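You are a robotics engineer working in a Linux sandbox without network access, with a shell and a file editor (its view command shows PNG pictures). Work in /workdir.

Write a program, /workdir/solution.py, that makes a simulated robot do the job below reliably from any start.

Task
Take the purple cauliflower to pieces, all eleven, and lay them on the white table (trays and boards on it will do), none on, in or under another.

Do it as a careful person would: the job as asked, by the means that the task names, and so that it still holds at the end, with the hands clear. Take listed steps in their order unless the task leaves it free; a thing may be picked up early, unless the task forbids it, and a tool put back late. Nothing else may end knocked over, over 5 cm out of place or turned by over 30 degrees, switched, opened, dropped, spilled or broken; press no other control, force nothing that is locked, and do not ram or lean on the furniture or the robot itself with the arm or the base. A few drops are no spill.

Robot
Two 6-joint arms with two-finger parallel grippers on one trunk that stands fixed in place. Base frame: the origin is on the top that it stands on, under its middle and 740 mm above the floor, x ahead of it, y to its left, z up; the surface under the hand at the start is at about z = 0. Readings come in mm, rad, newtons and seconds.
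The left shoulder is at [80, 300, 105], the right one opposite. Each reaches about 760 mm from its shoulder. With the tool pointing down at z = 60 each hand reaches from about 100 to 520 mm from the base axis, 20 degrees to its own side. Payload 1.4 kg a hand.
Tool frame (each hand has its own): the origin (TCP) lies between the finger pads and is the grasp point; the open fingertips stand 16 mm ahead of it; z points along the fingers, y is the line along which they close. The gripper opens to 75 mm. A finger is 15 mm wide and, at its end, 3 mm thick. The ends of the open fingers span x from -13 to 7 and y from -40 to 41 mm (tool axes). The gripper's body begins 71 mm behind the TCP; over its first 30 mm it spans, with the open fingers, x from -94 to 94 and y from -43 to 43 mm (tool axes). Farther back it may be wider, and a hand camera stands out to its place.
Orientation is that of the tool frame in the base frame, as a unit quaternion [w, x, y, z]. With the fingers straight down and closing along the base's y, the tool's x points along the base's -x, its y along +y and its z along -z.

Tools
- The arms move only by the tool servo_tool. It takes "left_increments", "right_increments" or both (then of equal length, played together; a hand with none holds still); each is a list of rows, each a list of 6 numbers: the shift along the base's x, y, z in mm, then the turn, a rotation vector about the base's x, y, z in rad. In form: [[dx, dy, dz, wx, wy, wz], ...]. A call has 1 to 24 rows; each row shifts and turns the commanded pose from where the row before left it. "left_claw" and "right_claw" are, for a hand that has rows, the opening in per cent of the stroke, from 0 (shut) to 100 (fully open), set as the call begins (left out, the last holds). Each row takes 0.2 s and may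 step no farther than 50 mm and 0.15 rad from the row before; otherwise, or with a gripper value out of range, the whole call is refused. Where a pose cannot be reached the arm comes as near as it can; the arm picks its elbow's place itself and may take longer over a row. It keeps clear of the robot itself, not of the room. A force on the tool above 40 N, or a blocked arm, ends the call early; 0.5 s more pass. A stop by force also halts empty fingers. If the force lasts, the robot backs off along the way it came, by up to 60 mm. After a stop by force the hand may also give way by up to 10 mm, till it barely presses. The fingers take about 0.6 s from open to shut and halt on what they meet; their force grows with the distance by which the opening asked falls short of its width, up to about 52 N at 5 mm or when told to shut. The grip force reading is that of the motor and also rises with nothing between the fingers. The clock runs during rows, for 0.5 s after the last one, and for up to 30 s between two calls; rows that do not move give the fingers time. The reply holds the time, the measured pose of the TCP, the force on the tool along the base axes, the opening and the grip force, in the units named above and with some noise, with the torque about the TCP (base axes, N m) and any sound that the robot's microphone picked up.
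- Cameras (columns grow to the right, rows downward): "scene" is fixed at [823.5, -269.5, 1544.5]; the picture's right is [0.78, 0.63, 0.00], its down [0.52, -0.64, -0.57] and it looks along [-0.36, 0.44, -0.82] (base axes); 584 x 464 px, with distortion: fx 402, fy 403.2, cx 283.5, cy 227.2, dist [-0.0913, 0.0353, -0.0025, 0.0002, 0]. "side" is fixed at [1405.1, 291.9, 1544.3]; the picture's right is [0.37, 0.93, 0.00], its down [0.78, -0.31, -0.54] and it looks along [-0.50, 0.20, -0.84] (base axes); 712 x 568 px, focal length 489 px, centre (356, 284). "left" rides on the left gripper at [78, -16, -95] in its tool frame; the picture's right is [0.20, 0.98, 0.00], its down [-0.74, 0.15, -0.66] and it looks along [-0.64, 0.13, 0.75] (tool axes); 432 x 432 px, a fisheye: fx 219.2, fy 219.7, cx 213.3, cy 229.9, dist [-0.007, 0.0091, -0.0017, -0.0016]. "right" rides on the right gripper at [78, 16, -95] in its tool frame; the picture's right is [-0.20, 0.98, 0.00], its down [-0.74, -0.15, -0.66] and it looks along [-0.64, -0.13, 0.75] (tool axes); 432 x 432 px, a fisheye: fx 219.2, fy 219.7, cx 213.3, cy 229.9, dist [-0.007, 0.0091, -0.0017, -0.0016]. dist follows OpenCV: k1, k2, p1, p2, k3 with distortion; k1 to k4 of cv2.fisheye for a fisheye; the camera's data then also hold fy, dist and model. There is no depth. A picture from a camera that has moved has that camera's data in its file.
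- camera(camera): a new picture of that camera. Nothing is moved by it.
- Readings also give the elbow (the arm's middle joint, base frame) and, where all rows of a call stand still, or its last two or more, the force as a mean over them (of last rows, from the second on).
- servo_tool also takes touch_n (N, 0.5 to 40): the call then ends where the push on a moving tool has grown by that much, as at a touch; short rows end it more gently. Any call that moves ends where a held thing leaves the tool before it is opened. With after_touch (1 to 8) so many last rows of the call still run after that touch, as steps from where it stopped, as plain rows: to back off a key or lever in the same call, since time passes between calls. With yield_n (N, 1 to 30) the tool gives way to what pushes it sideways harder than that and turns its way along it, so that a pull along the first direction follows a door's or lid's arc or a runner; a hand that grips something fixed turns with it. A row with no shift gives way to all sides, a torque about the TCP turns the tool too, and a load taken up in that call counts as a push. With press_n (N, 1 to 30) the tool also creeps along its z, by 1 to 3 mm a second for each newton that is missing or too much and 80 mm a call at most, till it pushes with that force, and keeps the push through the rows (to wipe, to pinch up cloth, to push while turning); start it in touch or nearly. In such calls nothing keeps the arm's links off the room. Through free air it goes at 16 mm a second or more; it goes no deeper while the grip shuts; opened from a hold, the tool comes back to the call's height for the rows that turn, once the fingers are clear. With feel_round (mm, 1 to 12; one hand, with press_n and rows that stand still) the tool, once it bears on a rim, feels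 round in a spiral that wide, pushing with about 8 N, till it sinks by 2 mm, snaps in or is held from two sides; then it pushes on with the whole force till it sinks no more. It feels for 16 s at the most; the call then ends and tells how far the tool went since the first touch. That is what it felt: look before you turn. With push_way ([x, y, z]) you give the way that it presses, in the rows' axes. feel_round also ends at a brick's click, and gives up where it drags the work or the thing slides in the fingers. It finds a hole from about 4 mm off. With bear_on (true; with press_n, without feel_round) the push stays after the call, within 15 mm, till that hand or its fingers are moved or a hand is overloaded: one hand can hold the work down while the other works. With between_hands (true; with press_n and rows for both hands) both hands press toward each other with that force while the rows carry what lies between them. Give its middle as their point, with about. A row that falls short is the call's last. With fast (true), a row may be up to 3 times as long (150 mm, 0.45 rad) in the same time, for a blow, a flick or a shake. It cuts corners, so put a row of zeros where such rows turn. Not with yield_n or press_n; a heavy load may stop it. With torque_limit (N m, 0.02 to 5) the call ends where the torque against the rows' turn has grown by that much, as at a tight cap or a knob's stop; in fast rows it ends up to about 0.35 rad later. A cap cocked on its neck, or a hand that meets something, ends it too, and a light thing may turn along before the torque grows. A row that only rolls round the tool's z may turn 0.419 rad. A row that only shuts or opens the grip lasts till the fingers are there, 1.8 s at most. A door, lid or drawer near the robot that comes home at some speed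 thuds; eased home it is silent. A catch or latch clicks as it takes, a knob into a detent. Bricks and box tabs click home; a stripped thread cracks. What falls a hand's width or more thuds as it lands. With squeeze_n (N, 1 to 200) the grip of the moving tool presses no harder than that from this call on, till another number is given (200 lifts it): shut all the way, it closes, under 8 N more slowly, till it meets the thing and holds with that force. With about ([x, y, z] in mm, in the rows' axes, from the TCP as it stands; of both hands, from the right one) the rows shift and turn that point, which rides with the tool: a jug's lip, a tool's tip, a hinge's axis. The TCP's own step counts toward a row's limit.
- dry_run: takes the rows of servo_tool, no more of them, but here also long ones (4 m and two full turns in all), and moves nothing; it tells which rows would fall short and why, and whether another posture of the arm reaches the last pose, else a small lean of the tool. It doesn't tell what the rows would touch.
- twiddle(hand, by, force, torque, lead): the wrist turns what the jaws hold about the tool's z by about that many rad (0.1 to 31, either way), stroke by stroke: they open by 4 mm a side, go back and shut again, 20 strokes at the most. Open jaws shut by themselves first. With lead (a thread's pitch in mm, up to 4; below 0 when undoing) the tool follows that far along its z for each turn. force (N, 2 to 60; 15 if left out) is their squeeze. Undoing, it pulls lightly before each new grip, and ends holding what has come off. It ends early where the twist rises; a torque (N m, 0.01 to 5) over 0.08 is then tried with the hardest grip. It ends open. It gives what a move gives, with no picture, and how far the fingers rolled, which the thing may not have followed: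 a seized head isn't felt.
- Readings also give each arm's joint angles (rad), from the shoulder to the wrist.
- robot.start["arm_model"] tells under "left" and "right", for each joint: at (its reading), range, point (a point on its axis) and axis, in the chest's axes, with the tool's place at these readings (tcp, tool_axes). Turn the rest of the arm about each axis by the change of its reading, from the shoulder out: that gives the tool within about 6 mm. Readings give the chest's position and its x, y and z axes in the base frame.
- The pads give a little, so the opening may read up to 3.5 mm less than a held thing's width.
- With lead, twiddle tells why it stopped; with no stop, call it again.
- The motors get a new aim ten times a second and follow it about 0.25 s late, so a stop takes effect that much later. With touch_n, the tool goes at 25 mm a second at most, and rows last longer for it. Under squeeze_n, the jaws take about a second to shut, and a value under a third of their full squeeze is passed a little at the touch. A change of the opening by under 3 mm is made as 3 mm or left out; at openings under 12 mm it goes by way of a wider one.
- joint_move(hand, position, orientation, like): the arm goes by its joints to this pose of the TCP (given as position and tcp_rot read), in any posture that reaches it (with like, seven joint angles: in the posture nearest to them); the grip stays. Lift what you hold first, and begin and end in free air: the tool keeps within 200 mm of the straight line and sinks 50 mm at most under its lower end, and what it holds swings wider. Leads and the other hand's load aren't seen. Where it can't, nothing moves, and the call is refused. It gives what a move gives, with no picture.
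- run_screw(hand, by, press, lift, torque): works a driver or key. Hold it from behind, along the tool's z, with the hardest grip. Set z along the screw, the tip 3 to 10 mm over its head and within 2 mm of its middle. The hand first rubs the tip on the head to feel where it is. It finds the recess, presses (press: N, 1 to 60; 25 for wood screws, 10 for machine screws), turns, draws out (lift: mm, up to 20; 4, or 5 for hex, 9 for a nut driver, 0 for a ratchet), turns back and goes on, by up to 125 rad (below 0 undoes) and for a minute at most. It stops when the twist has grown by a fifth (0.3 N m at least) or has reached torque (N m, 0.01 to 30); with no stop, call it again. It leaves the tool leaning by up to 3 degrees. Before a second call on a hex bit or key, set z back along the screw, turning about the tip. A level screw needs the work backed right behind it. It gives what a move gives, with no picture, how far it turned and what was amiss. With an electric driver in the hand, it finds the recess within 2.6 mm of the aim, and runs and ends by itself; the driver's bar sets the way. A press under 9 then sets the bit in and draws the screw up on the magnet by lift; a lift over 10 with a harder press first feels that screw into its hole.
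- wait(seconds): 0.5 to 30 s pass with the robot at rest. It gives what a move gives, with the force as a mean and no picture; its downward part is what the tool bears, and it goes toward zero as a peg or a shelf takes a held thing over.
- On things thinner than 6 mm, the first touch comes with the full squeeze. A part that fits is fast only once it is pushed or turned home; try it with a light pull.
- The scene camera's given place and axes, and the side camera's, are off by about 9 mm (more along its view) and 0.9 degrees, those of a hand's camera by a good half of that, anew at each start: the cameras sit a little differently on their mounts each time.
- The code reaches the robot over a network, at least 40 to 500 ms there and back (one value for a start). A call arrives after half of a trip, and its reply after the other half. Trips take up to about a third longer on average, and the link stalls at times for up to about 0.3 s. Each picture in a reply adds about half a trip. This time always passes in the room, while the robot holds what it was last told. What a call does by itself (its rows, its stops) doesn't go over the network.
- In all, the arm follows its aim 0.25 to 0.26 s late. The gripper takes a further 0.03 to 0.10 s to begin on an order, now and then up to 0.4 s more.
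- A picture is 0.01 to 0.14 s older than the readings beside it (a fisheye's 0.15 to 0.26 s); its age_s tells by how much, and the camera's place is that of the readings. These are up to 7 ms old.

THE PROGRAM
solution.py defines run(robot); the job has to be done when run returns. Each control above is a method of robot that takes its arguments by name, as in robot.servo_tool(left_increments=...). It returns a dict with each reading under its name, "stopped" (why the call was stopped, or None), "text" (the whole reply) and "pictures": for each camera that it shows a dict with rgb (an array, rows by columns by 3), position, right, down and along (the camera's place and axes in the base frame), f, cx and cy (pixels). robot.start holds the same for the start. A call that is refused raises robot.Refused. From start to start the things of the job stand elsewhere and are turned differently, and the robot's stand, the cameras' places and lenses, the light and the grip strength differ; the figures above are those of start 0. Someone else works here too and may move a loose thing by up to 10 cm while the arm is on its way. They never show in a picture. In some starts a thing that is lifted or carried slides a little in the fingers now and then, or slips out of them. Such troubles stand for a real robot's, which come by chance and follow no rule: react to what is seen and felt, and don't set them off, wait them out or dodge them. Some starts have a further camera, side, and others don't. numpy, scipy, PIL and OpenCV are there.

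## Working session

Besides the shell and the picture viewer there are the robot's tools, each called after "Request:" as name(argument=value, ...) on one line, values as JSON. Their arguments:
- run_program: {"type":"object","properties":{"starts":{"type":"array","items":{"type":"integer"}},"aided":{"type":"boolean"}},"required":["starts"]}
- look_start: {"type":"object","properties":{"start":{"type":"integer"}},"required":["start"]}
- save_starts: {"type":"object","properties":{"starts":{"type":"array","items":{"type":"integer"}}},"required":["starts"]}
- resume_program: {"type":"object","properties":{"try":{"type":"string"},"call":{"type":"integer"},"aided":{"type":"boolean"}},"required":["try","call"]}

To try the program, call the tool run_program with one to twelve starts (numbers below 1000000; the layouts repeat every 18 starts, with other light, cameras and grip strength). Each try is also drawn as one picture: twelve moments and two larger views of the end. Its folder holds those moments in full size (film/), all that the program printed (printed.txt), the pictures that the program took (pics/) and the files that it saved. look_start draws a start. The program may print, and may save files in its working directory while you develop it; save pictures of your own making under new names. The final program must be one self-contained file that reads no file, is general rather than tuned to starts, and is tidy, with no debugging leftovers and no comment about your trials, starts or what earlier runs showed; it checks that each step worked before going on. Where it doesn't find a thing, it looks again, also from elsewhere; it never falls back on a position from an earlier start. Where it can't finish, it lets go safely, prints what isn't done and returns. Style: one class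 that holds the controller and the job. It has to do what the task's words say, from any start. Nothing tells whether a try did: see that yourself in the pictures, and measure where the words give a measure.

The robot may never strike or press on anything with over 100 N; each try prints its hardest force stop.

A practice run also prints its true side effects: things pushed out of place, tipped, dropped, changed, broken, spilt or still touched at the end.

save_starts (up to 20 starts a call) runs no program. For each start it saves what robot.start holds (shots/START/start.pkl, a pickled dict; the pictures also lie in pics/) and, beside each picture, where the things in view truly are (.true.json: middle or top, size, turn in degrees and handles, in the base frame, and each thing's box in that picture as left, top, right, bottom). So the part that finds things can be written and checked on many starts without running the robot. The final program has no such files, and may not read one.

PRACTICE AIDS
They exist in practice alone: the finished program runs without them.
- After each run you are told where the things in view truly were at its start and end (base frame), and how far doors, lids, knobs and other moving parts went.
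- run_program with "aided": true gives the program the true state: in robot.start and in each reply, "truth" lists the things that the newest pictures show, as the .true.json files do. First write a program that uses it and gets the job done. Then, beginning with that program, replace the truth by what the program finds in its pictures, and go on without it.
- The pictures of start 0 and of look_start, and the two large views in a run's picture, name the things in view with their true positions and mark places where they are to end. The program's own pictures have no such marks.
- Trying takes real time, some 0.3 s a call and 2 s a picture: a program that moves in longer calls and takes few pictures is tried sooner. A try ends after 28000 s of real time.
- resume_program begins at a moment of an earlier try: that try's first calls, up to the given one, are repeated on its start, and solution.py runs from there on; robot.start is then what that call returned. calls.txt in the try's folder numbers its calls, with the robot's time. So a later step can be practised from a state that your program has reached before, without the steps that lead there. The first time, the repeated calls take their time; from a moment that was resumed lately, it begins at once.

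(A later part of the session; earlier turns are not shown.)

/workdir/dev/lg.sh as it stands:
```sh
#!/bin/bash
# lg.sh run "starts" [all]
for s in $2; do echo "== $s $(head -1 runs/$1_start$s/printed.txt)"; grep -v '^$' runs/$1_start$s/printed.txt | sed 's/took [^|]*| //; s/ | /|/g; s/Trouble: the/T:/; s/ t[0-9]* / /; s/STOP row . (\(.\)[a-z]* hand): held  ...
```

Request:
run_program(starts=[42,43,44,45,46,47,48,49,50,51,52,53])

```text
start 42: the program ran to its end; ended at 788 s after 426 calls; force stops 0; side effects: cf core is still touched; floret p5 is still touched; picture: runs/134_start42/film.png
truly, at the start (base frame, mm): white table top [345.0, -31.0, 0.0], turned 90.0 degrees; purple cauliflower middle [203.0, 1.0, 31.0], turned 100.0 degrees; purple floret middle [192.0, 62.0, 30.0], turned 100.0 degrees; purple floret middle [195.0, 51.0, 55.0], turned 100.0 degrees; purple floret middle [218.0, 54.0, 33.0], turned 100.0 degrees; purple floret middle [199.0, 25.0, 71.0], turned 100.0 degrees; purple floret middle [222.0, 33.0, 56.0], turned 100.0 degrees; purple floret middle [210.0, 0.0, 67.0], turned 100.0 degrees; purple floret middle [209.0, -18.0, 55.0], turned 100.0 degrees; yellow parts board middle [217.0, 24.0, 6.0], turned -80.0 degrees
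truly, at the end (base frame, mm): white table top [345.0, -31.0, 0.0], turned 90.0 degrees; purple cauliflower middle [428.0, 33.0, 292.0], turned 35.0 degrees; purple floret middle [457.0, 54.0, 242.0], turned 35.0 degrees; purple floret middle [544.0, -229.0, 14.0], turned 171.0 degrees; purple floret middle [460.0, 27.0, 248.0], turned 35.0 degrees; purple floret middle [359.0, 126.0, 27.0], turned 142.0 degrees; purple floret middle [469.0, 22.0, 277.0], turned 35.0 degrees; purple floret middle [469.0, -100.0, 13.0], turned -20.0 degrees; purple floret middle [426.0, -241.0, 20.0], turned -76.0 degrees; purple floret middle [288.0, -143.0, 13.0], turned -12.0 degrees; purple floret middle [301.0, -196.0, 14.0], turned 153.0 degrees; purple floret middle [476.0, -151.0, 8.0], turned 43.0 degrees; yellow parts board middle [217.0, 24.0, 6.0], turned -80.0 degrees
truly, parts that move: window handle turns from 0 (shut) to 90 (open) degrees: 0 at the start, 0 to 0 on the way, 0 at the end

start 43: the program ran to its end; ended at 697 s after 399 calls; force stops 0; side effects: cf core is still touched; floret p5 is still touched; picture: runs/134_start43/film.png
truly, at the start (base frame, mm): white table top [345.0, 19.0, 0.0], turned 90.0 degrees; purple cauliflower middle [177.0, 43.0, 31.0], turned 83.0 degrees; purple floret middle [185.0, 105.0, 30.0], turned 83.0 degrees; purple floret middle [185.0, 94.0, 55.0], turned 83.0 degrees; purple floret middle [208.0, 90.0, 33.0], turned 83.0 degrees; purple floret middle [181.0, 68.0, 71.0], turned 83.0 degrees; purple floret middle [205.0, 69.0, 56.0], turned 83.0 degrees; purple floret middle [220.0, 63.0, 32.0], turned 83.0 degrees; purple floret middle [185.0, 40.0, 67.0], turned 83.0 degrees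; purple floret middle [211.0, 38.0, 38.0], turned 83.0 degrees; purple floret middle [178.0, 23.0, 55.0], turned 83.0 degrees; purple floret middle [197.0, 21.0, 35.0], turned 83.0 degrees; yellow parts board middle [198.0, 62.0, 6.0], turned -97.0 degrees
truly, at the end (base frame, mm): white table top [345.0, 19.0, 0.0], turned 90.0 degrees; purple cauliflower middle [282.0, 9.0, 161.0], turned 25.0 degrees; purple floret middle [292.0, 15.0, 100.0], turned 25.0 degrees; purple floret middle [512.0, -236.0, 14.0], turned 179.0 degrees; purple floret middle [288.0, -11.0, 109.0], turned 25.0 degrees; purple floret middle [387.0, 274.0, 14.0], turned 162.0 degrees; purple floret middle [306.0, -18.0, 134.0], turned 25.0 degrees; purple floret middle [280.0, -28.0, 132.0], turned 25.0 degrees; purple floret middle [416.0, -279.0, 14.0], turned 118.0 degrees; purple floret middle [282.0, -26.0, 159.0], turned 25.0 degrees; purple floret middle [282.0, -195.0, 14.0], turned 156.0 degrees; purple floret middle [598.0, 36.0, 12.0], turned 13.0 degrees; yellow parts board middle [198.0, 62.0, 6.0], turned -97.0 degrees

start 44: the program ran to its end; ended at 971 s after 479 calls; force stops 0; side effects: none; picture: runs/134_start44/film.png
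truly, at the start (base frame, mm): white table top [345.0, -131.0, 0.0], turned 90.0 degrees; purple cauliflower middle [199.0, -155.0, 31.0], turned 91.0 degrees; purple floret middle [198.0, -93.0, 30.0], turned 91.0 degrees; purple floret middle [199.0, -104.0, 55.0], turned 91.0 degrees; purple floret middle [199.0, -130.0, 71.0], turned 91.0 degrees; purple floret middle [238.0, -129.0, 32.0], turned 91.0 degrees; purple floret middle [207.0, -157.0, 67.0], turned 91.0 degrees; purple floret middle [233.0, -155.0, 38.0], turned 91.0 degrees; purple floret middle [203.0, -174.0, 55.0], turned 91.0 degrees; purple floret middle [222.0, -174.0, 35.0], turned 91.0 degrees; yellow parts board middle [217.0, -134.0, 6.0], turned -89.0 degrees; crank knob middle [305.0, -350.0, -222.0], turned 90.0 degrees; green hopper middle [395.0, -240.0, -220.0], turned -90.0 degrees; blue parts board middle [305.0, -265.0, -244.0], turned -90.0 degrees; hopper lid middle [305.0, -185.0, -229.0], turned -90.0 degrees; crank middle [210.0, -266.0, -228.0], turned -90.0 degrees
truly, at the end (base frame, mm): white table top [345.0, -131.0, 0.0], turned 90.0 degrees; purple cauliflower middle [525.0, -197.0, 9.0], turned -174.0 degrees; purple floret middle [150.0, -77.0, 34.0], turned -119.0 degrees; purple floret middle [560.0, 277.0, 14.0], turned 77.0 degrees; purple floret middle [192.0, 122.0, 16.0], turned 128.0 degrees; purple floret middle [362.0, -228.0, 14.0], turned -174.0 degrees; purple floret middle [283.0, 158.0, 16.0], turned -154.0 degrees; purple floret middle [449.0, 20.0, 12.0], turned 100.0 degrees; purple floret middle [436.0, 213.0, 14.0], turned 95.0 degrees; purple floret middle [408.0, 83.0, 13.0], turned 84.0 degrees; purple floret middle [307.0, 257.0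, 21.0], turned 77.0 degrees; purple floret middle [67.0, -12.0, 12.0], turned 168.0 degrees; yellow parts board middle [217.0, -134.0, 6.0], turned -89.0 degrees

start 45: the program ran to its end; ended at 606 s after 333 calls; force stops 0; side effects: cf core is still touched; floret p5 is still touched; picture: runs/134_start45/film.png
truly, at the start (base frame, mm): white table top [345.0, -31.0, 0.0], turned 90.0 degrees; purple cauliflower middle [183.0, -66.0, 31.0], turned 92.0 degrees; purple floret middle [181.0, -4.0, 30.0], turned 92.0 degrees; purple floret middle [183.0, -15.0, 55.0], turned 92.0 degrees; purple floret middle [206.0, -15.0, 33.0], turned 92.0 degrees; purple floret middle [183.0, -41.0, 71.0], turned 92.0 degrees; purple floret middle [206.0, -37.0, 56.0], turned 92.0 degrees; purple floret middle [222.0, -40.0, 32.0], turned 92.0 degrees; purple floret middle [191.0, -68.0, 67.0], turned 92.0 degrees; purple floret middle [218.0, -66.0, 38.0], turned 92.0 degrees; purple floret middle [187.0, -86.0, 55.0], turned 92.0 degrees; yellow parts board middle [200.0, -45.0, 6.0], turned -88.0 degrees; crank knob middle [305.0, -250.0, -222.0], turned 90.0 degrees; grinding ring middle [310.0, 195.0, -231.0], turned -90.0 degrees; blue parts board middle [305.0, -165.0, -244.0], turned -90.0 degrees; bearing wheel middle [220.0, 195.0, -233.0], turned -90.0 degrees
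truly, at the end (base frame, mm): white table top [345.0, -31.0, 0.0], turned 90.0 degrees; purple cauliflower middle [294.0, 21.0, 168.0], turned 57.0 degrees; purple floret middle [300.0, 34.0, 107.0], turned 57.0 degrees; purple floret middle [287.0, 131.0, 21.0], turned -178.0 degrees; purple floret middle [475.0, 264.0, 12.0], turned -141.0 degrees; purple floret middle [316.0, -2.0, 137.0], turned 57.0 degrees; purple floret middle [289.0, -12.0, 135.0], turned 57.0 degrees; purple floret middle [450.0, -289.0, 14.0], turned 118.0 degrees; purple floret middle [334.0, -372.0, 13.0], turned -147.0 degrees; purple floret middle [533.0, -219.0, 14.0], turned 146.0 degrees; purple floret middle [366.0, -292.0, 12.0], turned 64.0 degrees; yellow parts board middle [200.0, -45.0, 6.0], turned -88.0 degrees; catch drawer middle [235.0, 30.0, -222.0], turned -90.0 degrees; grinding cone middle [220.0, 115.0, -232.0], turned -90.0 degrees; hopper lid middle [305.0, -85.0, -229.0], turned -90.0 degrees; blue parts board middle [305.0, 115.0, -231.0], turned -90.0 degrees

start 46: the program ran to its end; ended at 853 s after 487 calls; force stops 0; side effects: none; picture: runs/134_start46/film.png
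truly, at the start (base frame, mm): white table top [345.0, -31.0, 0.0], turned 90.0 degrees; purple cauliflower middle [195.0, -7.0, 31.0], turned 92.0 degrees; purple floret middle [193.0, 54.0, 30.0], turned 92.0 degrees; purple floret middle [195.0, 43.0, 55.0], turned 92.0 degrees; purple floret middle [217.0, 43.0, 33.0], turned 92.0 degrees; purple floret middle [195.0, 17.0, 71.0], turned 92.0 degrees; purple floret middle [218.0, 22.0, 56.0], turned 92.0 degrees; purple floret middle [234.0, 18.0, 32.0], turned 92.0 degrees; purple floret middle [202.0, -9.0, 67.0], turned 92.0 degrees; purple floret middle [229.0, -7.0, 38.0], turned 92.0 degrees; purple floret middle [199.0, -27.0, 55.0], turned 92.0 degrees; purple floret middle [218.0, -26.0, 35.0], turned 92.0 degrees; yellow parts board middle [212.0, 14.0, 6.0], turned -88.0 degrees
truly, at the end (base frame, mm): white table top [345.0, -31.0, 0.0], turned 90.0 degrees; purple cauliflower middle [400.0, 232.0, 9.0], turned -23.0 degrees; purple floret middle [429.0, -52.0, 22.0], turned 169.0 degrees; purple floret middle [531.0, -240.0, 14.0], turned -178.0 degrees; purple floret middle [573.0, -195.0, 26.0], turned -4.0 degrees; purple floret middle [270.0, 192.0, 14.0], turned 164.0 degrees; purple floret middle [367.0, -145.0, 16.0], turned -105.0 degrees; purple floret middle [246.0, -161.0, 12.0], turned -13.0 degrees; purple floret middle [453.0, -285.0, 14.0], turned 146.0 degrees; purple floret middle [534.0, -136.0, 13.0], turned 135.0 degrees; purple floret middle [350.0, -255.0, 21.0], turned -90.0 degrees; purple floret middle [647.0, -45.0, 8.0], turned -149.0 degrees; yellow parts board middle [212.0, 14.0, 6.0], turned -88.0 degrees
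truly, parts that move: window handle turns from 0 (shut) to 90 (open) degrees: 0 at the start, 0 to 0 on the way, 0 at the end

start 47: the program ran to its end; ended at 882 s after 448 calls; force stops 0; side effects: cf core broken; floret p6 broken; cf core is still touched; floret p3 does not stay where it was left; floret p1 does not stay where it was left; floret p6 does not stay where it was left; picture: runs/134_start47/film.png
truly, at the start (base frame, mm): white table top [345.0, 19.0, 0.0], turned 90.0 degrees; purple cauliflower middle [183.0, 55.0, 31.0], turned 78.0 degrees; purple floret middle [197.0, 115.0, 30.0], turned 78.0 degrees; purple floret middle [196.0, 104.0, 55.0], turned 78.0 degrees; purple floret middle [218.0, 98.0, 33.0], turned 78.0 degrees; purple floret middle [189.0, 79.0, 71.0], turned 78.0 degrees; purple floret middle [213.0, 77.0, 56.0], turned 78.0 degrees; purple floret middle [227.0, 70.0, 32.0], turned 78.0 degrees; purple floret middle [190.0, 51.0, 67.0], turned 78.0 degrees; purple floret middle [217.0, 46.0, 38.0], turned 78.0 degrees; purple floret middle [182.0, 35.0, 55.0], turned 78.0 degrees; purple floret middle [201.0, 31.0, 35.0], turned 78.0 degrees; yellow parts board middle [206.0, 71.0, 6.0], turned -102.0 degrees
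truly, at the end (base frame, mm): white table top [345.0, 19.0, 0.0], turned 90.0 degrees; purple cauliflower middle [418.0, -120.0, 229.0], turned 30.0 degrees; purple floret middle [471.0, -88.0, 229.0], turned 30.0 degrees; purple floret middle [308.0, 106.0, 31.0], turned -91.0 degrees; purple floret middle [473.0, -115.0, 222.0], turned 30.0 degrees; purple floret middle [345.0, 239.0, 12.0], turned 101.0 degrees; purple floret middle [526.0, -143.0, 16.0], turned -109.0 degrees; purple floret middle [458.0, -139.0, 215.0], turned 30.0 degrees; purple floret middle [465.0, -265.0, 14.0], turned 115.0 degrees; purple floret middle [560.0, -272.0, 24.0], turned 1.0 degrees; purple floret middle [331.0, -205.0, 14.0], turned 145.0 degrees; purple floret middle [735.0, -214.0, 22.0], turned 3.0 degrees; yellow parts board middle [205.0, 71.0, 6.0], turned -102.0 degrees
truly, parts that move: window handle turns from 0 (shut) to 90 (open) degrees: 0 at the start, 0 to 0 on the way, 0 at the end

start 48: the program ran to its end; ended at 1030 s after 484 calls; force stops 0; side effects: cf core is still touched; picture: runs/134_start48/film.png
truly, at the start (base frame, mm): white table top [331.0, 45.0, 0.0], turned -180.0 degrees; purple cauliflower middle [360.0, -97.0, 31.0], turned -171.0 degrees; purple floret middle [299.0, -107.0, 30.0], turned -171.0 degrees; purple floret middle [310.0, -104.0, 55.0], turned -171.0 degrees; purple floret middle [335.0, -101.0, 71.0], turned -171.0 degrees; purple floret middle [328.0, -78.0, 56.0], turned -171.0 degrees; purple floret middle [330.0, -62.0, 32.0], turned -171.0 degrees; purple floret middle [361.0, -90.0, 67.0], turned -171.0 degrees; purple floret middle [356.0, -63.0, 38.0], turned -171.0 degrees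; purple floret middle [379.0, -91.0, 55.0], turned -171.0 degrees; purple floret middle [376.0, -72.0, 35.0], turned -171.0 degrees; yellow parts board middle [337.0, -83.0, 6.0], turned 9.0 degrees
truly, at the end (base frame, mm): white table top [331.0, 45.0, 0.0], turned -180.0 degrees; purple cauliflower middle [406.0, 78.0, 228.0], turned -161.0 degrees; purple floret middle [353.0, 60.0, 255.0], turned -161.0 degrees; purple floret middle [495.0, 269.0, 27.0], turned -80.0 degrees; purple floret middle [224.0, 75.0, 16.0], turned 125.0 degrees; purple floret middle [456.0, -248.0, 14.0], turned -167.0 degrees; purple floret middle [287.0, 186.0, 16.0], turned -160.0 degrees; purple floret middle [502.0, 90.0, 13.0], turned 133.0 degrees; purple floret middle [363.0, 43.0, 17.0], turned -72.0 degrees; purple floret middle [465.0, 177.0, 16.0], turned -54.0 degrees; purple floret middle [396.0, 247.0, 21.0], turned -98.0 degrees; purple floret middle [571.0, 195.0, 20.0], turned 4.0 degrees; yellow parts board middle [337.0, -83.0, 6.0], turned 9.0 degrees
truly, parts that move: window handle turns from 0 (shut) to 90 (open) degrees: 0 at the start, 0 to 0 on the way, 0 at the end

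start 49: the program ran to its end; ended at 942 s after 543 calls; force stops 0; side effects: none; picture: runs/134_start49/film.png
truly, at the start (base frame, mm): white table top [345.0, -31.0, 0.0], turned 90.0 degrees; purple cauliflower middle [201.0, 0.0, 31.0], turned 98.0 degrees; purple floret middle [195.0, 51.0, 55.0], turned 98.0 degrees; purple floret middle [198.0, 25.0, 71.0], turned 98.0 degrees; purple floret middle [208.0, -1.0, 67.0], turned 98.0 degrees; purple floret middle [235.0, 4.0, 38.0], turned 98.0 degrees; purple floret middle [207.0, -19.0, 55.0], turned 98.0 degrees; purple floret middle [225.0, -16.0, 35.0], turned 98.0 degrees; yellow parts board middle [216.0, 23.0, 6.0], turned -82.0 degrees; grinding ring middle [310.0, 195.0, -231.0], turned -90.0 degrees; bearing wheel middle [220.0, 195.0, -233.0], turned -90.0 degrees; blue parts board middle [305.0, -165.0, -244.0], turned -90.0 degrees; blue parts board middle [305.0, 115.0, -231.0], turned -90.0 degrees; hopper lid middle [305.0, -85.0, -229.0], turned -90.0 degrees; crank middle [210.0, -166.0, -228.0], turned -90.0 degrees
truly, at the end (base frame, mm): white table top [345.0, -31.0, 0.0], turned 90.0 degrees; purple cauliflower middle [439.0, 242.0, 9.0], turned -13.0 degrees; purple floret middle [202.0, -70.0, 34.0], turned -171.0 degrees; purple floret middle [409.0, -211.0, 21.0], turned -22.0 degrees; purple floret middle [315.0, -143.0, 16.0], turned 29.0 degrees; purple floret middle [349.0, 151.0, 14.0], turned 151.0 degrees; purple floret middle [400.0, -135.0, 16.0], turned -104.0 degrees; purple floret middle [532.0, -52.0, 27.0], turned 23.0 degrees; purple floret middle [496.0, -264.0, 14.0], turned 119.0 degrees; purple floret middle [599.0, -262.0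, 24.0], turned -4.0 degrees; purple floret middle [533.0, -127.0, 14.0], turned 156.0 degrees; purple floret middle [642.0, -265.0, 20.0], turned -80.0 degrees; yellow parts board middle [216.0, 23.0, 6.0], turned -82.0 degrees
truly, parts that move: window handle turns from 0 (shut) to 90 (open) degrees: 0 at the start, 0 to 0 on the way, 0 at the end

start 50: the program ran to its end; ended at 833 s after 421 calls; force stops 0; side effects: cf core is still touched; picture: runs/134_start50/film.png
truly, at the start (base frame, mm): white table top [345.0, -31.0, 0.0], turned 90.0 degrees; purple cauliflower middle [201.0, -46.0, 31.0], turned 95.0 degrees; purple floret middle [196.0, 16.0, 30.0], turned 95.0 degrees; purple floret middle [198.0, 5.0, 55.0], turned 95.0 degrees; purple floret middle [199.0, -21.0, 71.0], turned 95.0 degrees; purple floret middle [209.0, -47.0, 67.0], turned 95.0 degrees; purple floret middle [206.0, -65.0, 55.0], turned 95.0 degrees; yellow parts board middle [217.0, -23.0, 6.0], turned -85.0 degrees; crank knob middle [305.0, -250.0, -222.0], turned 90.0 degrees; grinding ring middle [310.0, 195.0, -231.0], turned -90.0 degrees; green hopper middle [395.0, -140.0, -220.0], turned -90.0 degrees; blue parts board middle [305.0, -165.0, -244.0], turned -90.0 degrees; bearing wheel middle [220.0, 195.0, -233.0], turned -90.0 degrees; blue parts board middle [305.0, 115.0, -231.0], turned -90.0 degrees; hopper lid middle [305.0, -85.0, -229.0], turned -90.0 degrees; crank middle [210.0, -166.0, -228.0], turned -90.0 degrees
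truly, at the end (base frame, mm): white table top [345.0, -31.0, 0.0], turned 90.0 degrees; purple cauliflower middle [483.0, 20.0, 290.0], turned 9.0 degrees; purple floret middle [528.0, 28.0, 248.0], turned 9.0 degrees; purple floret middle [511.0, -203.0, 14.0], turned 147.0 degrees; purple floret middle [524.0, 2.0, 257.0], turned 9.0 degrees; purple floret middle [454.0, 273.0, 14.0], turned 163.0 degrees; purple floret middle [402.0, -127.0, 28.0], turned -98.0 degrees; purple floret middle [505.0, -16.0, 272.0], turned 9.0 degrees; purple floret middle [421.0, -240.0, 20.0], turned -83.0 degrees; purple floret middle [231.0, -172.0, 13.0], turned -16.0 degrees; purple floret middle [339.0, -94.0, 14.0], turned 32.0 degrees; purple floret middle [323.0, -219.0, 8.0], turned 36.0 degrees; yellow parts board middle [217.0, -23.0, 6.0], turned -85.0 degrees

start 51: the program ran to its end; ended at 720 s after 362 calls; force stops 0; side effects: cf core is still touched; floret p5 is still touched; picture: runs/134_start51/film.png
truly, at the start (base frame, mm): white table top [345.0, -81.0, 0.0], turned 90.0 degrees; purple cauliflower middle [194.0, -41.0, 31.0], turned 95.0 degrees; purple floret middle [190.0, 21.0, 30.0], turned 95.0 degrees; purple floret middle [192.0, 10.0, 55.0], turned 95.0 degrees; purple floret middle [215.0, 11.0, 33.0], turned 95.0 degrees; purple floret middle [193.0, -16.0, 71.0], turned 95.0 degrees; purple floret middle [217.0, -10.0, 56.0], turned 95.0 degrees; purple floret middle [232.0, -13.0, 32.0], turned 95.0 degrees; purple floret middle [202.0, -42.0, 67.0], turned 95.0 degrees; purple floret middle [229.0, -39.0, 38.0], turned 95.0 degrees; purple floret middle [199.0, -60.0, 55.0], turned 95.0 degrees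; purple floret middle [218.0, -58.0, 35.0], turned 95.0 degrees; yellow parts board middle [211.0, -19.0, 6.0], turned -85.0 degrees
truly, at the end (base frame, mm): purple cauliflower middle [351.0, -21.0, 140.0], turned 88.0 degrees; purple floret middle [350.0, -3.0, 81.0], turned 88.0 degrees; purple floret middle [294.0, 86.0, 31.0], turned 138.0 degrees; purple floret middle [471.0, 233.0, 27.0], turned 165.0 degrees; purple floret middle [370.0, -41.0, 105.0], turned 88.0 degrees; purple floret middle [343.0, -52.0, 106.0], turned 88.0 degrees; purple floret middle [449.0, -253.0, 20.0], turned -75.0 degrees; purple floret middle [350.0, -55.0, 132.0], turned 88.0 degrees; purple floret middle [349.0, -238.0, 21.0], turned 98.0 degrees; purple floret middle [404.0, -199.0, 8.0], turned -40.0 degrees; yellow parts board middle [211.0, -19.0, 6.0], turned -85.0 degrees

start 52: the program ran to its end; ended at 835 s after 404 calls; force stops 0; side effects: cf core is still touched; picture: runs/134_start52/film.png
truly, at the start (base frame, mm): white table top [345.0, -31.0, 0.0], turned 90.0 degrees; purple cauliflower middle [199.0, 7.0, 31.0], turned 107.0 degrees; purple floret middle [180.0, 66.0, 30.0], turned 107.0 degrees; purple floret middle [185.0, 56.0, 55.0], turned 107.0 degrees; purple floret middle [207.0, 62.0, 33.0], turned 107.0 degrees; purple floret middle [192.0, 31.0, 71.0], turned 107.0 degrees; purple floret middle [214.0, 42.0, 56.0], turned 107.0 degrees; purple floret middle [229.0, 42.0, 32.0], turned 107.0 degrees; purple floret middle [206.0, 7.0, 67.0], turned 107.0 degrees; purple floret middle [232.0, 16.0, 38.0], turned 107.0 degrees; purple floret middle [207.0, -11.0, 55.0], turned 107.0 degrees; purple floret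 middle [225.0, -5.0, 35.0], turned 107.0 degrees; yellow parts board middle [210.0, 32.0, 6.0], turned -73.0 degrees
truly, at the end (base frame, mm): white table top [345.0, -31.0, 0.0], turned 90.0 degrees; purple cauliflower middle [338.0, 58.0, 119.0], turned -83.0 degrees; purple floret middle [242.0, 86.0, 23.0], turned -127.0 degrees; purple floret middle [270.0, 81.0, 27.0], turned -63.0 degrees; purple floret middle [242.0, -134.0, 16.0], turned 38.0 degrees; purple floret middle [322.0, 155.0, 14.0], turned -177.0 degrees; purple floret middle [498.0, -159.0, 16.0], turned -112.0 degrees; purple floret middle [453.0, -81.0, 27.0], turned 29.0 degrees; purple floret middle [472.0, -263.0, 20.0], turned -78.0 degrees; purple floret middle [360.0, -161.0, 13.0], turned 124.0 degrees; purple floret middle [328.0, -257.0, 14.0], turned 146.0 degrees; purple floret middle [553.0, -82.0, 20.0], turned 138.0 degrees; yellow parts board middle [210.0, 32.0, 6.0], turned -73.0 degrees

start 53: the program ran to its end; ended at 1025 s after 475 calls; force stops 0; side effects: none; picture: runs/134_start53/film.png
truly, at the start (base frame, mm): white table top [345.0, 69.0, 0.0], turned 90.0 degrees; purple cauliflower middle [187.0, -8.0, 31.0], turned 104.0 degrees; purple floret middle [171.0, 52.0, 30.0], turned 104.0 degrees; purple floret middle [176.0, 42.0, 55.0], turned 104.0 degrees; purple floret middle [198.0, 46.0, 33.0], turned 104.0 degrees; purple floret middle [181.0, 16.0, 71.0], turned 104.0 degrees; purple floret middle [203.0, 26.0, 56.0], turned 104.0 degrees; purple floret middle [219.0, 26.0, 32.0], turned 104.0 degrees; purple floret middle [195.0, -8.0, 67.0], turned 104.0 degrees; purple floret middle [220.0, -1.0, 38.0], turned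 104.0 degrees; yellow parts board middle [199.0, 17.0, 6.0], turned -76.0 degrees; blue parts board middle [305.0, 215.0, -231.0], turned -90.0 degrees; vinegar cruet middle [275.0, -690.0, 46.0], turned 90.0 degrees; blue parts board middle [305.0, -65.0, -244.0], turned -90.0 degrees
truly, at the end (base frame, mm): white table top [345.0, 69.0, 0.0], turned 90.0 degrees; purple cauliflower middle [275.0, 210.0, 9.0], turned -35.0 degrees; purple floret middle [346.0, -46.0, 10.0], turned 50.0 degrees; purple floret middle [534.0, -234.0, 14.0], turned 169.0 degrees; purple floret middle [461.0, 10.0, 16.0], turned 35.0 degrees; purple floret middle [427.0, 263.0, 14.0], turned -138.0 degrees; purple floret middle [476.0, -70.0, 16.0], turned -102.0 degrees; purple floret middle [306.0, -141.0, 27.0], turned 30.0 degrees; purple floret middle [423.0, -252.0, 20.0], turned -79.0 degrees; purple floret middle [398.0, -152.0, 13.0], turned -42.0 degrees; purple floret middle [291.0, -219.0, 14.0], turned 148.0 degrees; purple floret middle [720.0, -153.0, 12.0], turned -38.0 degrees; yellow parts board middle [199.0, 17.0, 6.0], turned -76.0 degrees; vinegar cruet middle [275.0, -690.0, 46.0], turned 90.0 degrees
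truly, parts that move: window handle turns from 0 (shut) to 90 (open) degrees: 0 at the start, 0 to 0 on the way, 0 at the end
```

```bash
cd /workdir; mkdir -p tmp/b134; cp tmp/f_d*.pkl tmp/m_d*.png tmp/b134/ 2>/dev/null; W=330 bash dev/lg.sh 134 "42 43 45 47" all
```

```text
== 42 key d5343
key d5343
@0 ABCDEFGHIJK: new 209,32|id l 209,32,30 True 0.68 189,6,13 yaw104 up 0.00,0.01,1.00|cal 1,0,-1,-1,1,-1 2,0,-1,0,1,-1 mount 3:-1,2,3 2:7,4,-9|
@8 ABCDEFGHIJK: Dl f0.4 s1 c0|25,-36,70/22,-1,77 g33|w10 24,-29,63 g35|<pop>|w12 19,-19,57 g34|l0.47 -5,11,-34 4° |lay 364,140|
@38 ABCEFGHIJK: Gr f0.4 s-1 c1|LEFTr|T: fingers met nothing
@56 ABCEFGHIJK: new 214,24|id l 214,24,30 True 0.75 171,1,11 yaw89 up -0.01,-0.02,1.00|
@60 ABCEFGHIJK: Gr f0.4 s-1 c1|-13,-14,67/12,-14,73 g23|g21|r0.56 6,-5,-4 4° |
@82 ABCEFGHIJK: st1 389,12,116 up1.0|Kl f0.0 s1|17,-19,-4/17,-19,37 g38|g36|hold 0.65 -1,-2,-1 -1,-1,0° g36.2|
@106 ABCEFGHIJK: hold 0.68 0,-3,0 -2,1,0° g36.2|st6 454,58,201 up0.2|Gr f0.0 s1|-16,-15,63/11,-16,70 g24|g21|<pop>|+F23 (21:16) g21,36|lay 445,-250|
@145 ABCEFHIJK: hold 0.66 -2,-1,0 -3,-3,-1° g35.6|st6 349,72,136 up0.4|Br f0.0 s-1|73,-12,39/49,-14,64 g32|g28|-(26:25) g26,36|T: floret does not come off
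@183 ABCEFHIJK: hold 0.70 1,1,-3 -8,-5,-8° g35.8|st6 384,45,137 up0.4|Br f0.0 s-1|71,-12,39/48,-14,63 g30|g28|<pop>|+F19 (17:18) g27,36|lay 558,-241|
@216 ACEFHIJK: hold 0.79 0,1,-2 -9,-6,-7° g35.6|st12 417,53,183 up0.4|Ir f0.0 s1|-31,-25,14/4,-24,31 g36|g30|LEFTr|+F21 (19:17) g0,36|T: floret slipped out of the fingers
@250 ACEFHIJK: hold 0.74 0,2,-3 -10,-6,-7° g35.5|st12 437,57,143 up0.5|Ir f0.0 s1|-30,-18,19/1,-18,33 g31|g23|LEFTr|+F23 (21:17) g0,36|T: floret slipped out of the fingers
@280 ACEFHIJK: hold 0.69 0,2,-3 -10,-6,-7° g35.5|st14 408,51,156 up0.5|Ir f0.0 s1|-31,-20,18/3,-20,34 g34|g24|SECURE|hold 0.77 0,-2,-2 1,0,0° g35.8|<pop>|+F10 (17:17) wig g21,36|lay 333,-220|
@326 ACEFHJK: hold 0.88 0,-2,-3 -4,0,1° g35.6|st9 342,18,139 up-0.0|Jr f0.0 s1|-20,-35,3/-20,-35,42 g36|g38|<pop, pop, thud>|+F23 (21:22) g33,35|lay 492,-146|
@362 ACEFHK: hold 0.55 1,1,-2 -10,6,3° g35.3|st6 501,-3,201 up0.5|Hr f0.4 s-1|r0.29!|r0.34!|-10,-36,4/-11,-36,32 g24|g22|<pop, thud>|+F23 (21:20) g0,35|T: floret slipped out of the fingers
@397 ACEFHK: HOLD 0.46 4,2,-3 -15,13,3° g34.9|st6 476,16,174 up0.3|Hr f0.0 s-1|r0.00!|T: head is not where it was
@407 ACEFHK: HOLD 0.45 2,4,0 -16,12,5° g34.9|st6 461,24,186 up0.3|Hr f0.0 s-1|r0.00!|T: head is not where it was
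@416 ACEFHK: HOLD 0.50 -1,4,2 -14,11,4° g34.9|st7 420,48,288 up0.6|Hr f0.4 s-1|r0.39!|T: head is not where it was
@426 ACEFHK: 
END @426 cpu65 ACEFHK
== 43 key d507
key d507
@0 ABCDEFGHIJK: new 205,54|id l 205,54,30 True 0.68 149,47,11 yaw82 up -0.00,-0.01,1.00|cal 0,0,0,2,-1,1 0,1,0,2,0,0 mount 3:6,0,-3 2:3,6,0|
@8 ABCDEFGHIJK: Dl f0.4 s1 c0|28,-35,69/24,1,77 g34|w10 30,-28,62 g32|w12 30,-19,57 g33|w12 30,-10,55 g33|w13 29,0,51 g32|w14 25,8,50 g32|<pop>|w16 25,17,45 g34|l0.47 -6,-4,-34 7° |lay 394,257|
@48 ABCEFGHIJK: Gr f0.4 s-1 c1|-15,-13,70/10,-13,77 g23|g21|r0.68 3,1,-6 4° |
@67 ABCEFGHIJK: st1 381,-11,113 up1.0|Kl f0.0 s1|18,-22,-4/18,-22,37 g38|g37|l0.78 0,-10,1 9° |HOLD 0.78 -3,-1,-8 -7,-5,3° g36.6|SECURE|hold 0.76 0,-2,2 1,1,0° g37.0|
@101 ABCEFGHIJK: hold 0.82 -1,-2,3 -1,0,-1° g37.2|st5 437,21,151 up0.3|Gr f0.0 s1|-15,-10,62/11,-10,69 g23|g20|<pop>|+F23 (21:17) g20,36|lay 395,-253|
@141 ABCEFHIJK: hold 0.76 -2,-1,0 -5,-5,0° g36.0|st6 381,65,111 up0.3|Br f0.0 s-1|68,-11,43/46,-13,68 g31|g27|<pop>|+F21 (19:17) g27,36|lay 509,-259|
@175 ACEFHIJK: hold 0.85 -3,0,1 -6,-5,0° g36.0|st12 419,15,168 up0.5|Ir f0.0 s1|-34,-21,19/-1,-21,34 g34|g23|<pop>|+F23 (21:18) g21,36|lay 293,-220|
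@212 ACEFHJK: hold 0.80 -2,0,0 -5,-5,-1° g36.0|st9 288,50,153 up0.1|Jr f0.0 s1|-25,-31,1/-26,-31,39 g35|g30|LEFTr|<pop, thud, thud>|+F19 (17:18) g0,36|T: floret slipped out of the fingers
@242 ACEFHJK: hold 0.59 0,0,-1 -6,-3,0° g36.0|st9 293,-13,161 up0.2|Jr f0.6 s1|T: fingers met nothing
@263 ACEFHJK: hold 0.45 0,0,-1 -6,-3,0° g36.0|st9 277,-25,175 up0.1|Jr f0.0 s1|T: fingers met nothing
@284 ACEFHJK: hold 0.51 0,0,0 -6,-3,-1° g36.0|st10 308,-9,174 up0.1|Jr f0.0 s1|T: fingers met nothing
@304 ACEFHJK: hold 0.47 -2,1,0 -6,-3,-1° g36.0|st10 322,24,231 up0.7|Jr f3.3 s1|r0.45 27,12,7 4° |r0.35!|r0.33!|-21,-37,-5/-20,-36,32 g34|g33|-(26:29) g29,36|T: floret does not come off
@336 ACEFHJK: l0.42!|HOLD 0.42 -2,1,0 -6,-3,-1° g36.0|st9 316,18,186 up0.1|Jr f0.8 s1|T: fingers met nothing
@357 ACEFHJK: hold 0.43 0,0,0 -6,0,0° g36.0|st11 331,52,184 up0.1|Jr f0.0 s1|r0.38!|T: fingers met nothing
@379 ACEFHJK: hold 0.51 0,1,0 -7,0,0° g36.0|st9 265,27,161 up0.2|Jr f0.8 s1|T: fingers met nothing
@399 ACEFHJK: 
END @399 cpu54 ACEFHJK
== 45 key d5843
key d5843
@0 ABCDEFGHIJK: new 197,-104|id l 197,-104,30 True 0.67 151,-65,11 yaw96 up -0.02,0.01,1.00|cal 1,1,1,4,2,-2 1,1,1,3,0,-1 mount 2:2,1,-9 2:9,0,-6|
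@8 ABCDEFGHIJK: Dl f0.4 s1 c0|22,-36,72/19,-1,80 g33|w10 20,-30,65 g35|<pop>|w12 13,-23,61 g33|l0.50 -7,12,-35 2° |lay 468,253|
@38 ABCEFGHIJK: Gr f0.0 s-1 c0|-14,-14,64/13,-13,71 g25|g22|r0.61 3,-2,-4 5° |
@62 ABCEFGHIJK: st1 446,-15,111 up1.0|Kl f0.0 s1|17,-19,-2/17,-19,39 g38|g37|hold 0.64 -1,-3,-1 -1,-1,1° g36.8|
@86 ABCEFGHIJK: hold 0.71 -1,-2,-1 -1,0,0° g36.8|st5 424,51,197 up0.2|Gr f0.0 s1|-15,-22,59/14,-22,66 g26|g24|<pop>|+F23 (21:17) g24,36|lay 429,-253|
@125 ABCEFHIJK: hold 0.56 -3,-2,0 0,-1,-2° g36.5|st6 351,71,112 up0.3|Br f0.0 s-1|70,-16,42/47,-18,67 g31|g27|LEFTr|<pop>|+F21 (19:17) g0,36|T: floret slipped out of the fingers
@157 ABCEFHIJK: hold 0.66 -2,-2,-3 1,-1,-5° g36.2|st6 343,55,120 up0.3|Br f0.4 s-1|CENSUS ACEFHIJK|T: head is not as it was
@165 ACEFHIJK: hold 0.72 -3,-1,0 -3,-2,-3° g36.2|st9 419,27,149 up0.5|Ir f0.0 s1|-32,-18,18/0,-18,33 g32|g23|<pop>|+F21 (19:17) g21,36|lay 537,-235|
@200 ACEFHJK: hold 0.75 -3,-1,-1 -4,-3,-3° g36.0|st8 287,12,169 up0.1|Jr f0.0 s1|-23,-34,3/-23,-34,43 g37|g36|LEFTr|<pop, pop, thud, thud>|+F25 (23:24) g0,36|T: floret slipped out of the fingers
@227 ACEFHJK: hold 0.57 -2,0,-1 -8,0,-1° g35.8|st9 299,-2,172 up0.2|Jr f0.8 s1|CENSUS ACEFJK|T: fingers met nothing
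@247 ACEFJK: hold 0.50 -1,-1,-1 -7,1,-2° g35.8|st9 303,51,168 up0.2|Jr f0.4 s1|T: fingers met nothing
@268 ACEFJK: hold 0.50 -1,0,-1 -8,1,-2° g35.7|st9 291,-4,198 up0.2|Jr f0.4 s1|T: fingers met nothing
@289 ACEFJK: hold 0.49 -1,0,-1 -8,2,-2° g35.5|st9 308,16,161 up0.2|Jr f0.4 s1|r0.39!|T: fingers met nothing
@310 ACEFJK: hold 0.49 1,0,-2 -8,3,-3° g35.5|st9 261,42,168 up0.1|Jr f0.4 s1|-23,-33,0/-23,-33,16 g12|T: grip is too shallow
@333 ACEFJK: 
END @333 cpu44 ACEFJK
== 47 key d2625
key d2625
@0 ABCDEFGHIJK: new 215,68|id l 215,68,30 True 0.64 163,62,12 yaw75 up -0.00,-0.00,1.00|cal -1,0,0,0,0,1 0,0,0,-1,0,1 mount 3:2,-1,-9 2:-2,-9,2|
@8 ABCDEFGHIJK: Dl f0.4 s1 c2|26,-35,70/23,-3,77 g30|w10 27,-32,66 g33|w12 25,-27,62 g33|w12 25,-21,58 g33|<pop>|w13 25,-13,54 g34|l0.47 -6,0,-39 4° |lay 303,226|
@43 ABCEFGHIJK: Gr f0.0 s1 c0|-13,-16,68/13,-16,75 g24|g21|r0.58 6,1,0 1° |
@67 ABCEFGHIJK: st1 348,7,110 up1.0|Kl f0.0 s1|18,-21,-1/18,-20,40 g38|g36|hold 0.80 -1,-2,0 -1,-2,0° g36.5|
@92 ABCEFGHIJK: hold 0.77 -1,-2,0 -2,-2,0° g36.5|st5 432,69,124 up0.4|Gr f0.4 s1|-17,-16,69/7,-16,75 g22|g20|<pop>|+F21 (19:16) g20,36|lay 464,-227|
@129 ABCEFHIJK: hold 0.79 -1,-2,-2 -3,-3,1° g35.8|st6 341,66,137 up0.4|Br f0.0 s-1|70,-19,37/47,-21,62 g30|<pop>|<snap>|g28|LEFTr|<pop, thud>|+F21 (19:17) g0,34|T: floret slipped out of the fingers
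@161 ABCEFHIJK: hold 0.72 0,0,-3 -7,-4,-3° g34.0|st7 380,59,118 up0.4|Br f0.0 s-1|CENSUS ACEFHIJK|T: head is not as it was
@169 ACEFHIJK: hold 0.85 0,0,-2 -7,-4,-3° g34.0|st12 437,9,147 up0.5|Ir f0.0 s1|-31,-24,14/2,-24,30 g34|g30|<pop>|+F19 (17:15) g19,34|lay 357,-231|
@203 ACEFHJK: hold 0.83 1,0,-4 -7,-4,-4° g34.0|st8 274,-35,157 up0.1|Jr f0.0 s1|-24,-33,2/-24,-33,39 g34|g31|LEFTr|<pop>|+F19 (17:18) g0,34|T: floret slipped out of the fingers
@234 ACEFHJK: hold 0.52 4,-1,-6 -8,-3,-3° g34.0|st9 382,-13,141 up-0.0|Jr f0.0 s1|T: fingers met nothing
@256 ACEFHJK: HOLD 0.44 5,-2,-7 -8,-2,-3° g34.0|st10 305,10,155 up0.1|Jr f0.8 s1|T: fingers met nothing
@278 ACEFHJK: HOLD 0.45 4,-1,-7 -8,-2,-3° g34.0|st9 326,30,142 up-0.0|Jr f0.0 s1|T: fingers met nothing
@300 ACEFHJK: hold 0.46 3,-1,-6 -7,-3,-4° g34.0|st10 272,-11,159 up0.1|Jr f0.6 s1|CENSUS ACEFHK|T: head is not as it was
@308 ACEFHK: HOLD 0.47 4,-2,-7 -7,-2,-3° g34.0|st7 508,13,232 up0.6|Hr f0.4 s-1|r0.37!|r0.34!|-7,-42,6/-7,-42,51 g42|g38|SECURE|HOLD 0.60 8,-3,-7 -1,1,0° g34.8|l0.59 -6,4,2 3° |HOLD 0.62 -5,-1,1 3,-2,-1° g35.0|<pop>|+F19 (17:21) g38,35|new 472,-286|lay 570,-256|
@362 ACEFK: l0.51 -5,-6,-2 11° |HOLD 0.51 -9,-4,-5 3,-12,4° g34.5|st6 254,117,218 up0.9|Er f0.4 s1|5,-49,35/35,-27,41 g36|g31|SECURE|<pop>|l0.71 6,-17,-11 19° |HOLD 0.71 5,-1,-17 15,-10,1° g36.8|+F10 (8:1) wig g30,37|lay 542,-145|
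@400 ACFK: HOLD 0.68 5,-1,-17 16,-11,0° g36.8|st10 386,3,256 up0.5|Fr f0.5 s1|21,-45,0/20,-45,37 g34|g31|SECURE|l0.50 -8,5,0 10° |l0.49 -13,-7,-1 18° |HOLD 0.49 -9,-4,-2 2,-18,10° g33.8|l0.47 9,8,8 19° |HOLD 0.47 5,2,10 -8,8,-5° g32.5|Trouble: a pose is out of reach
@448 ACFK: 
END @448 cpu66 ACFK
```

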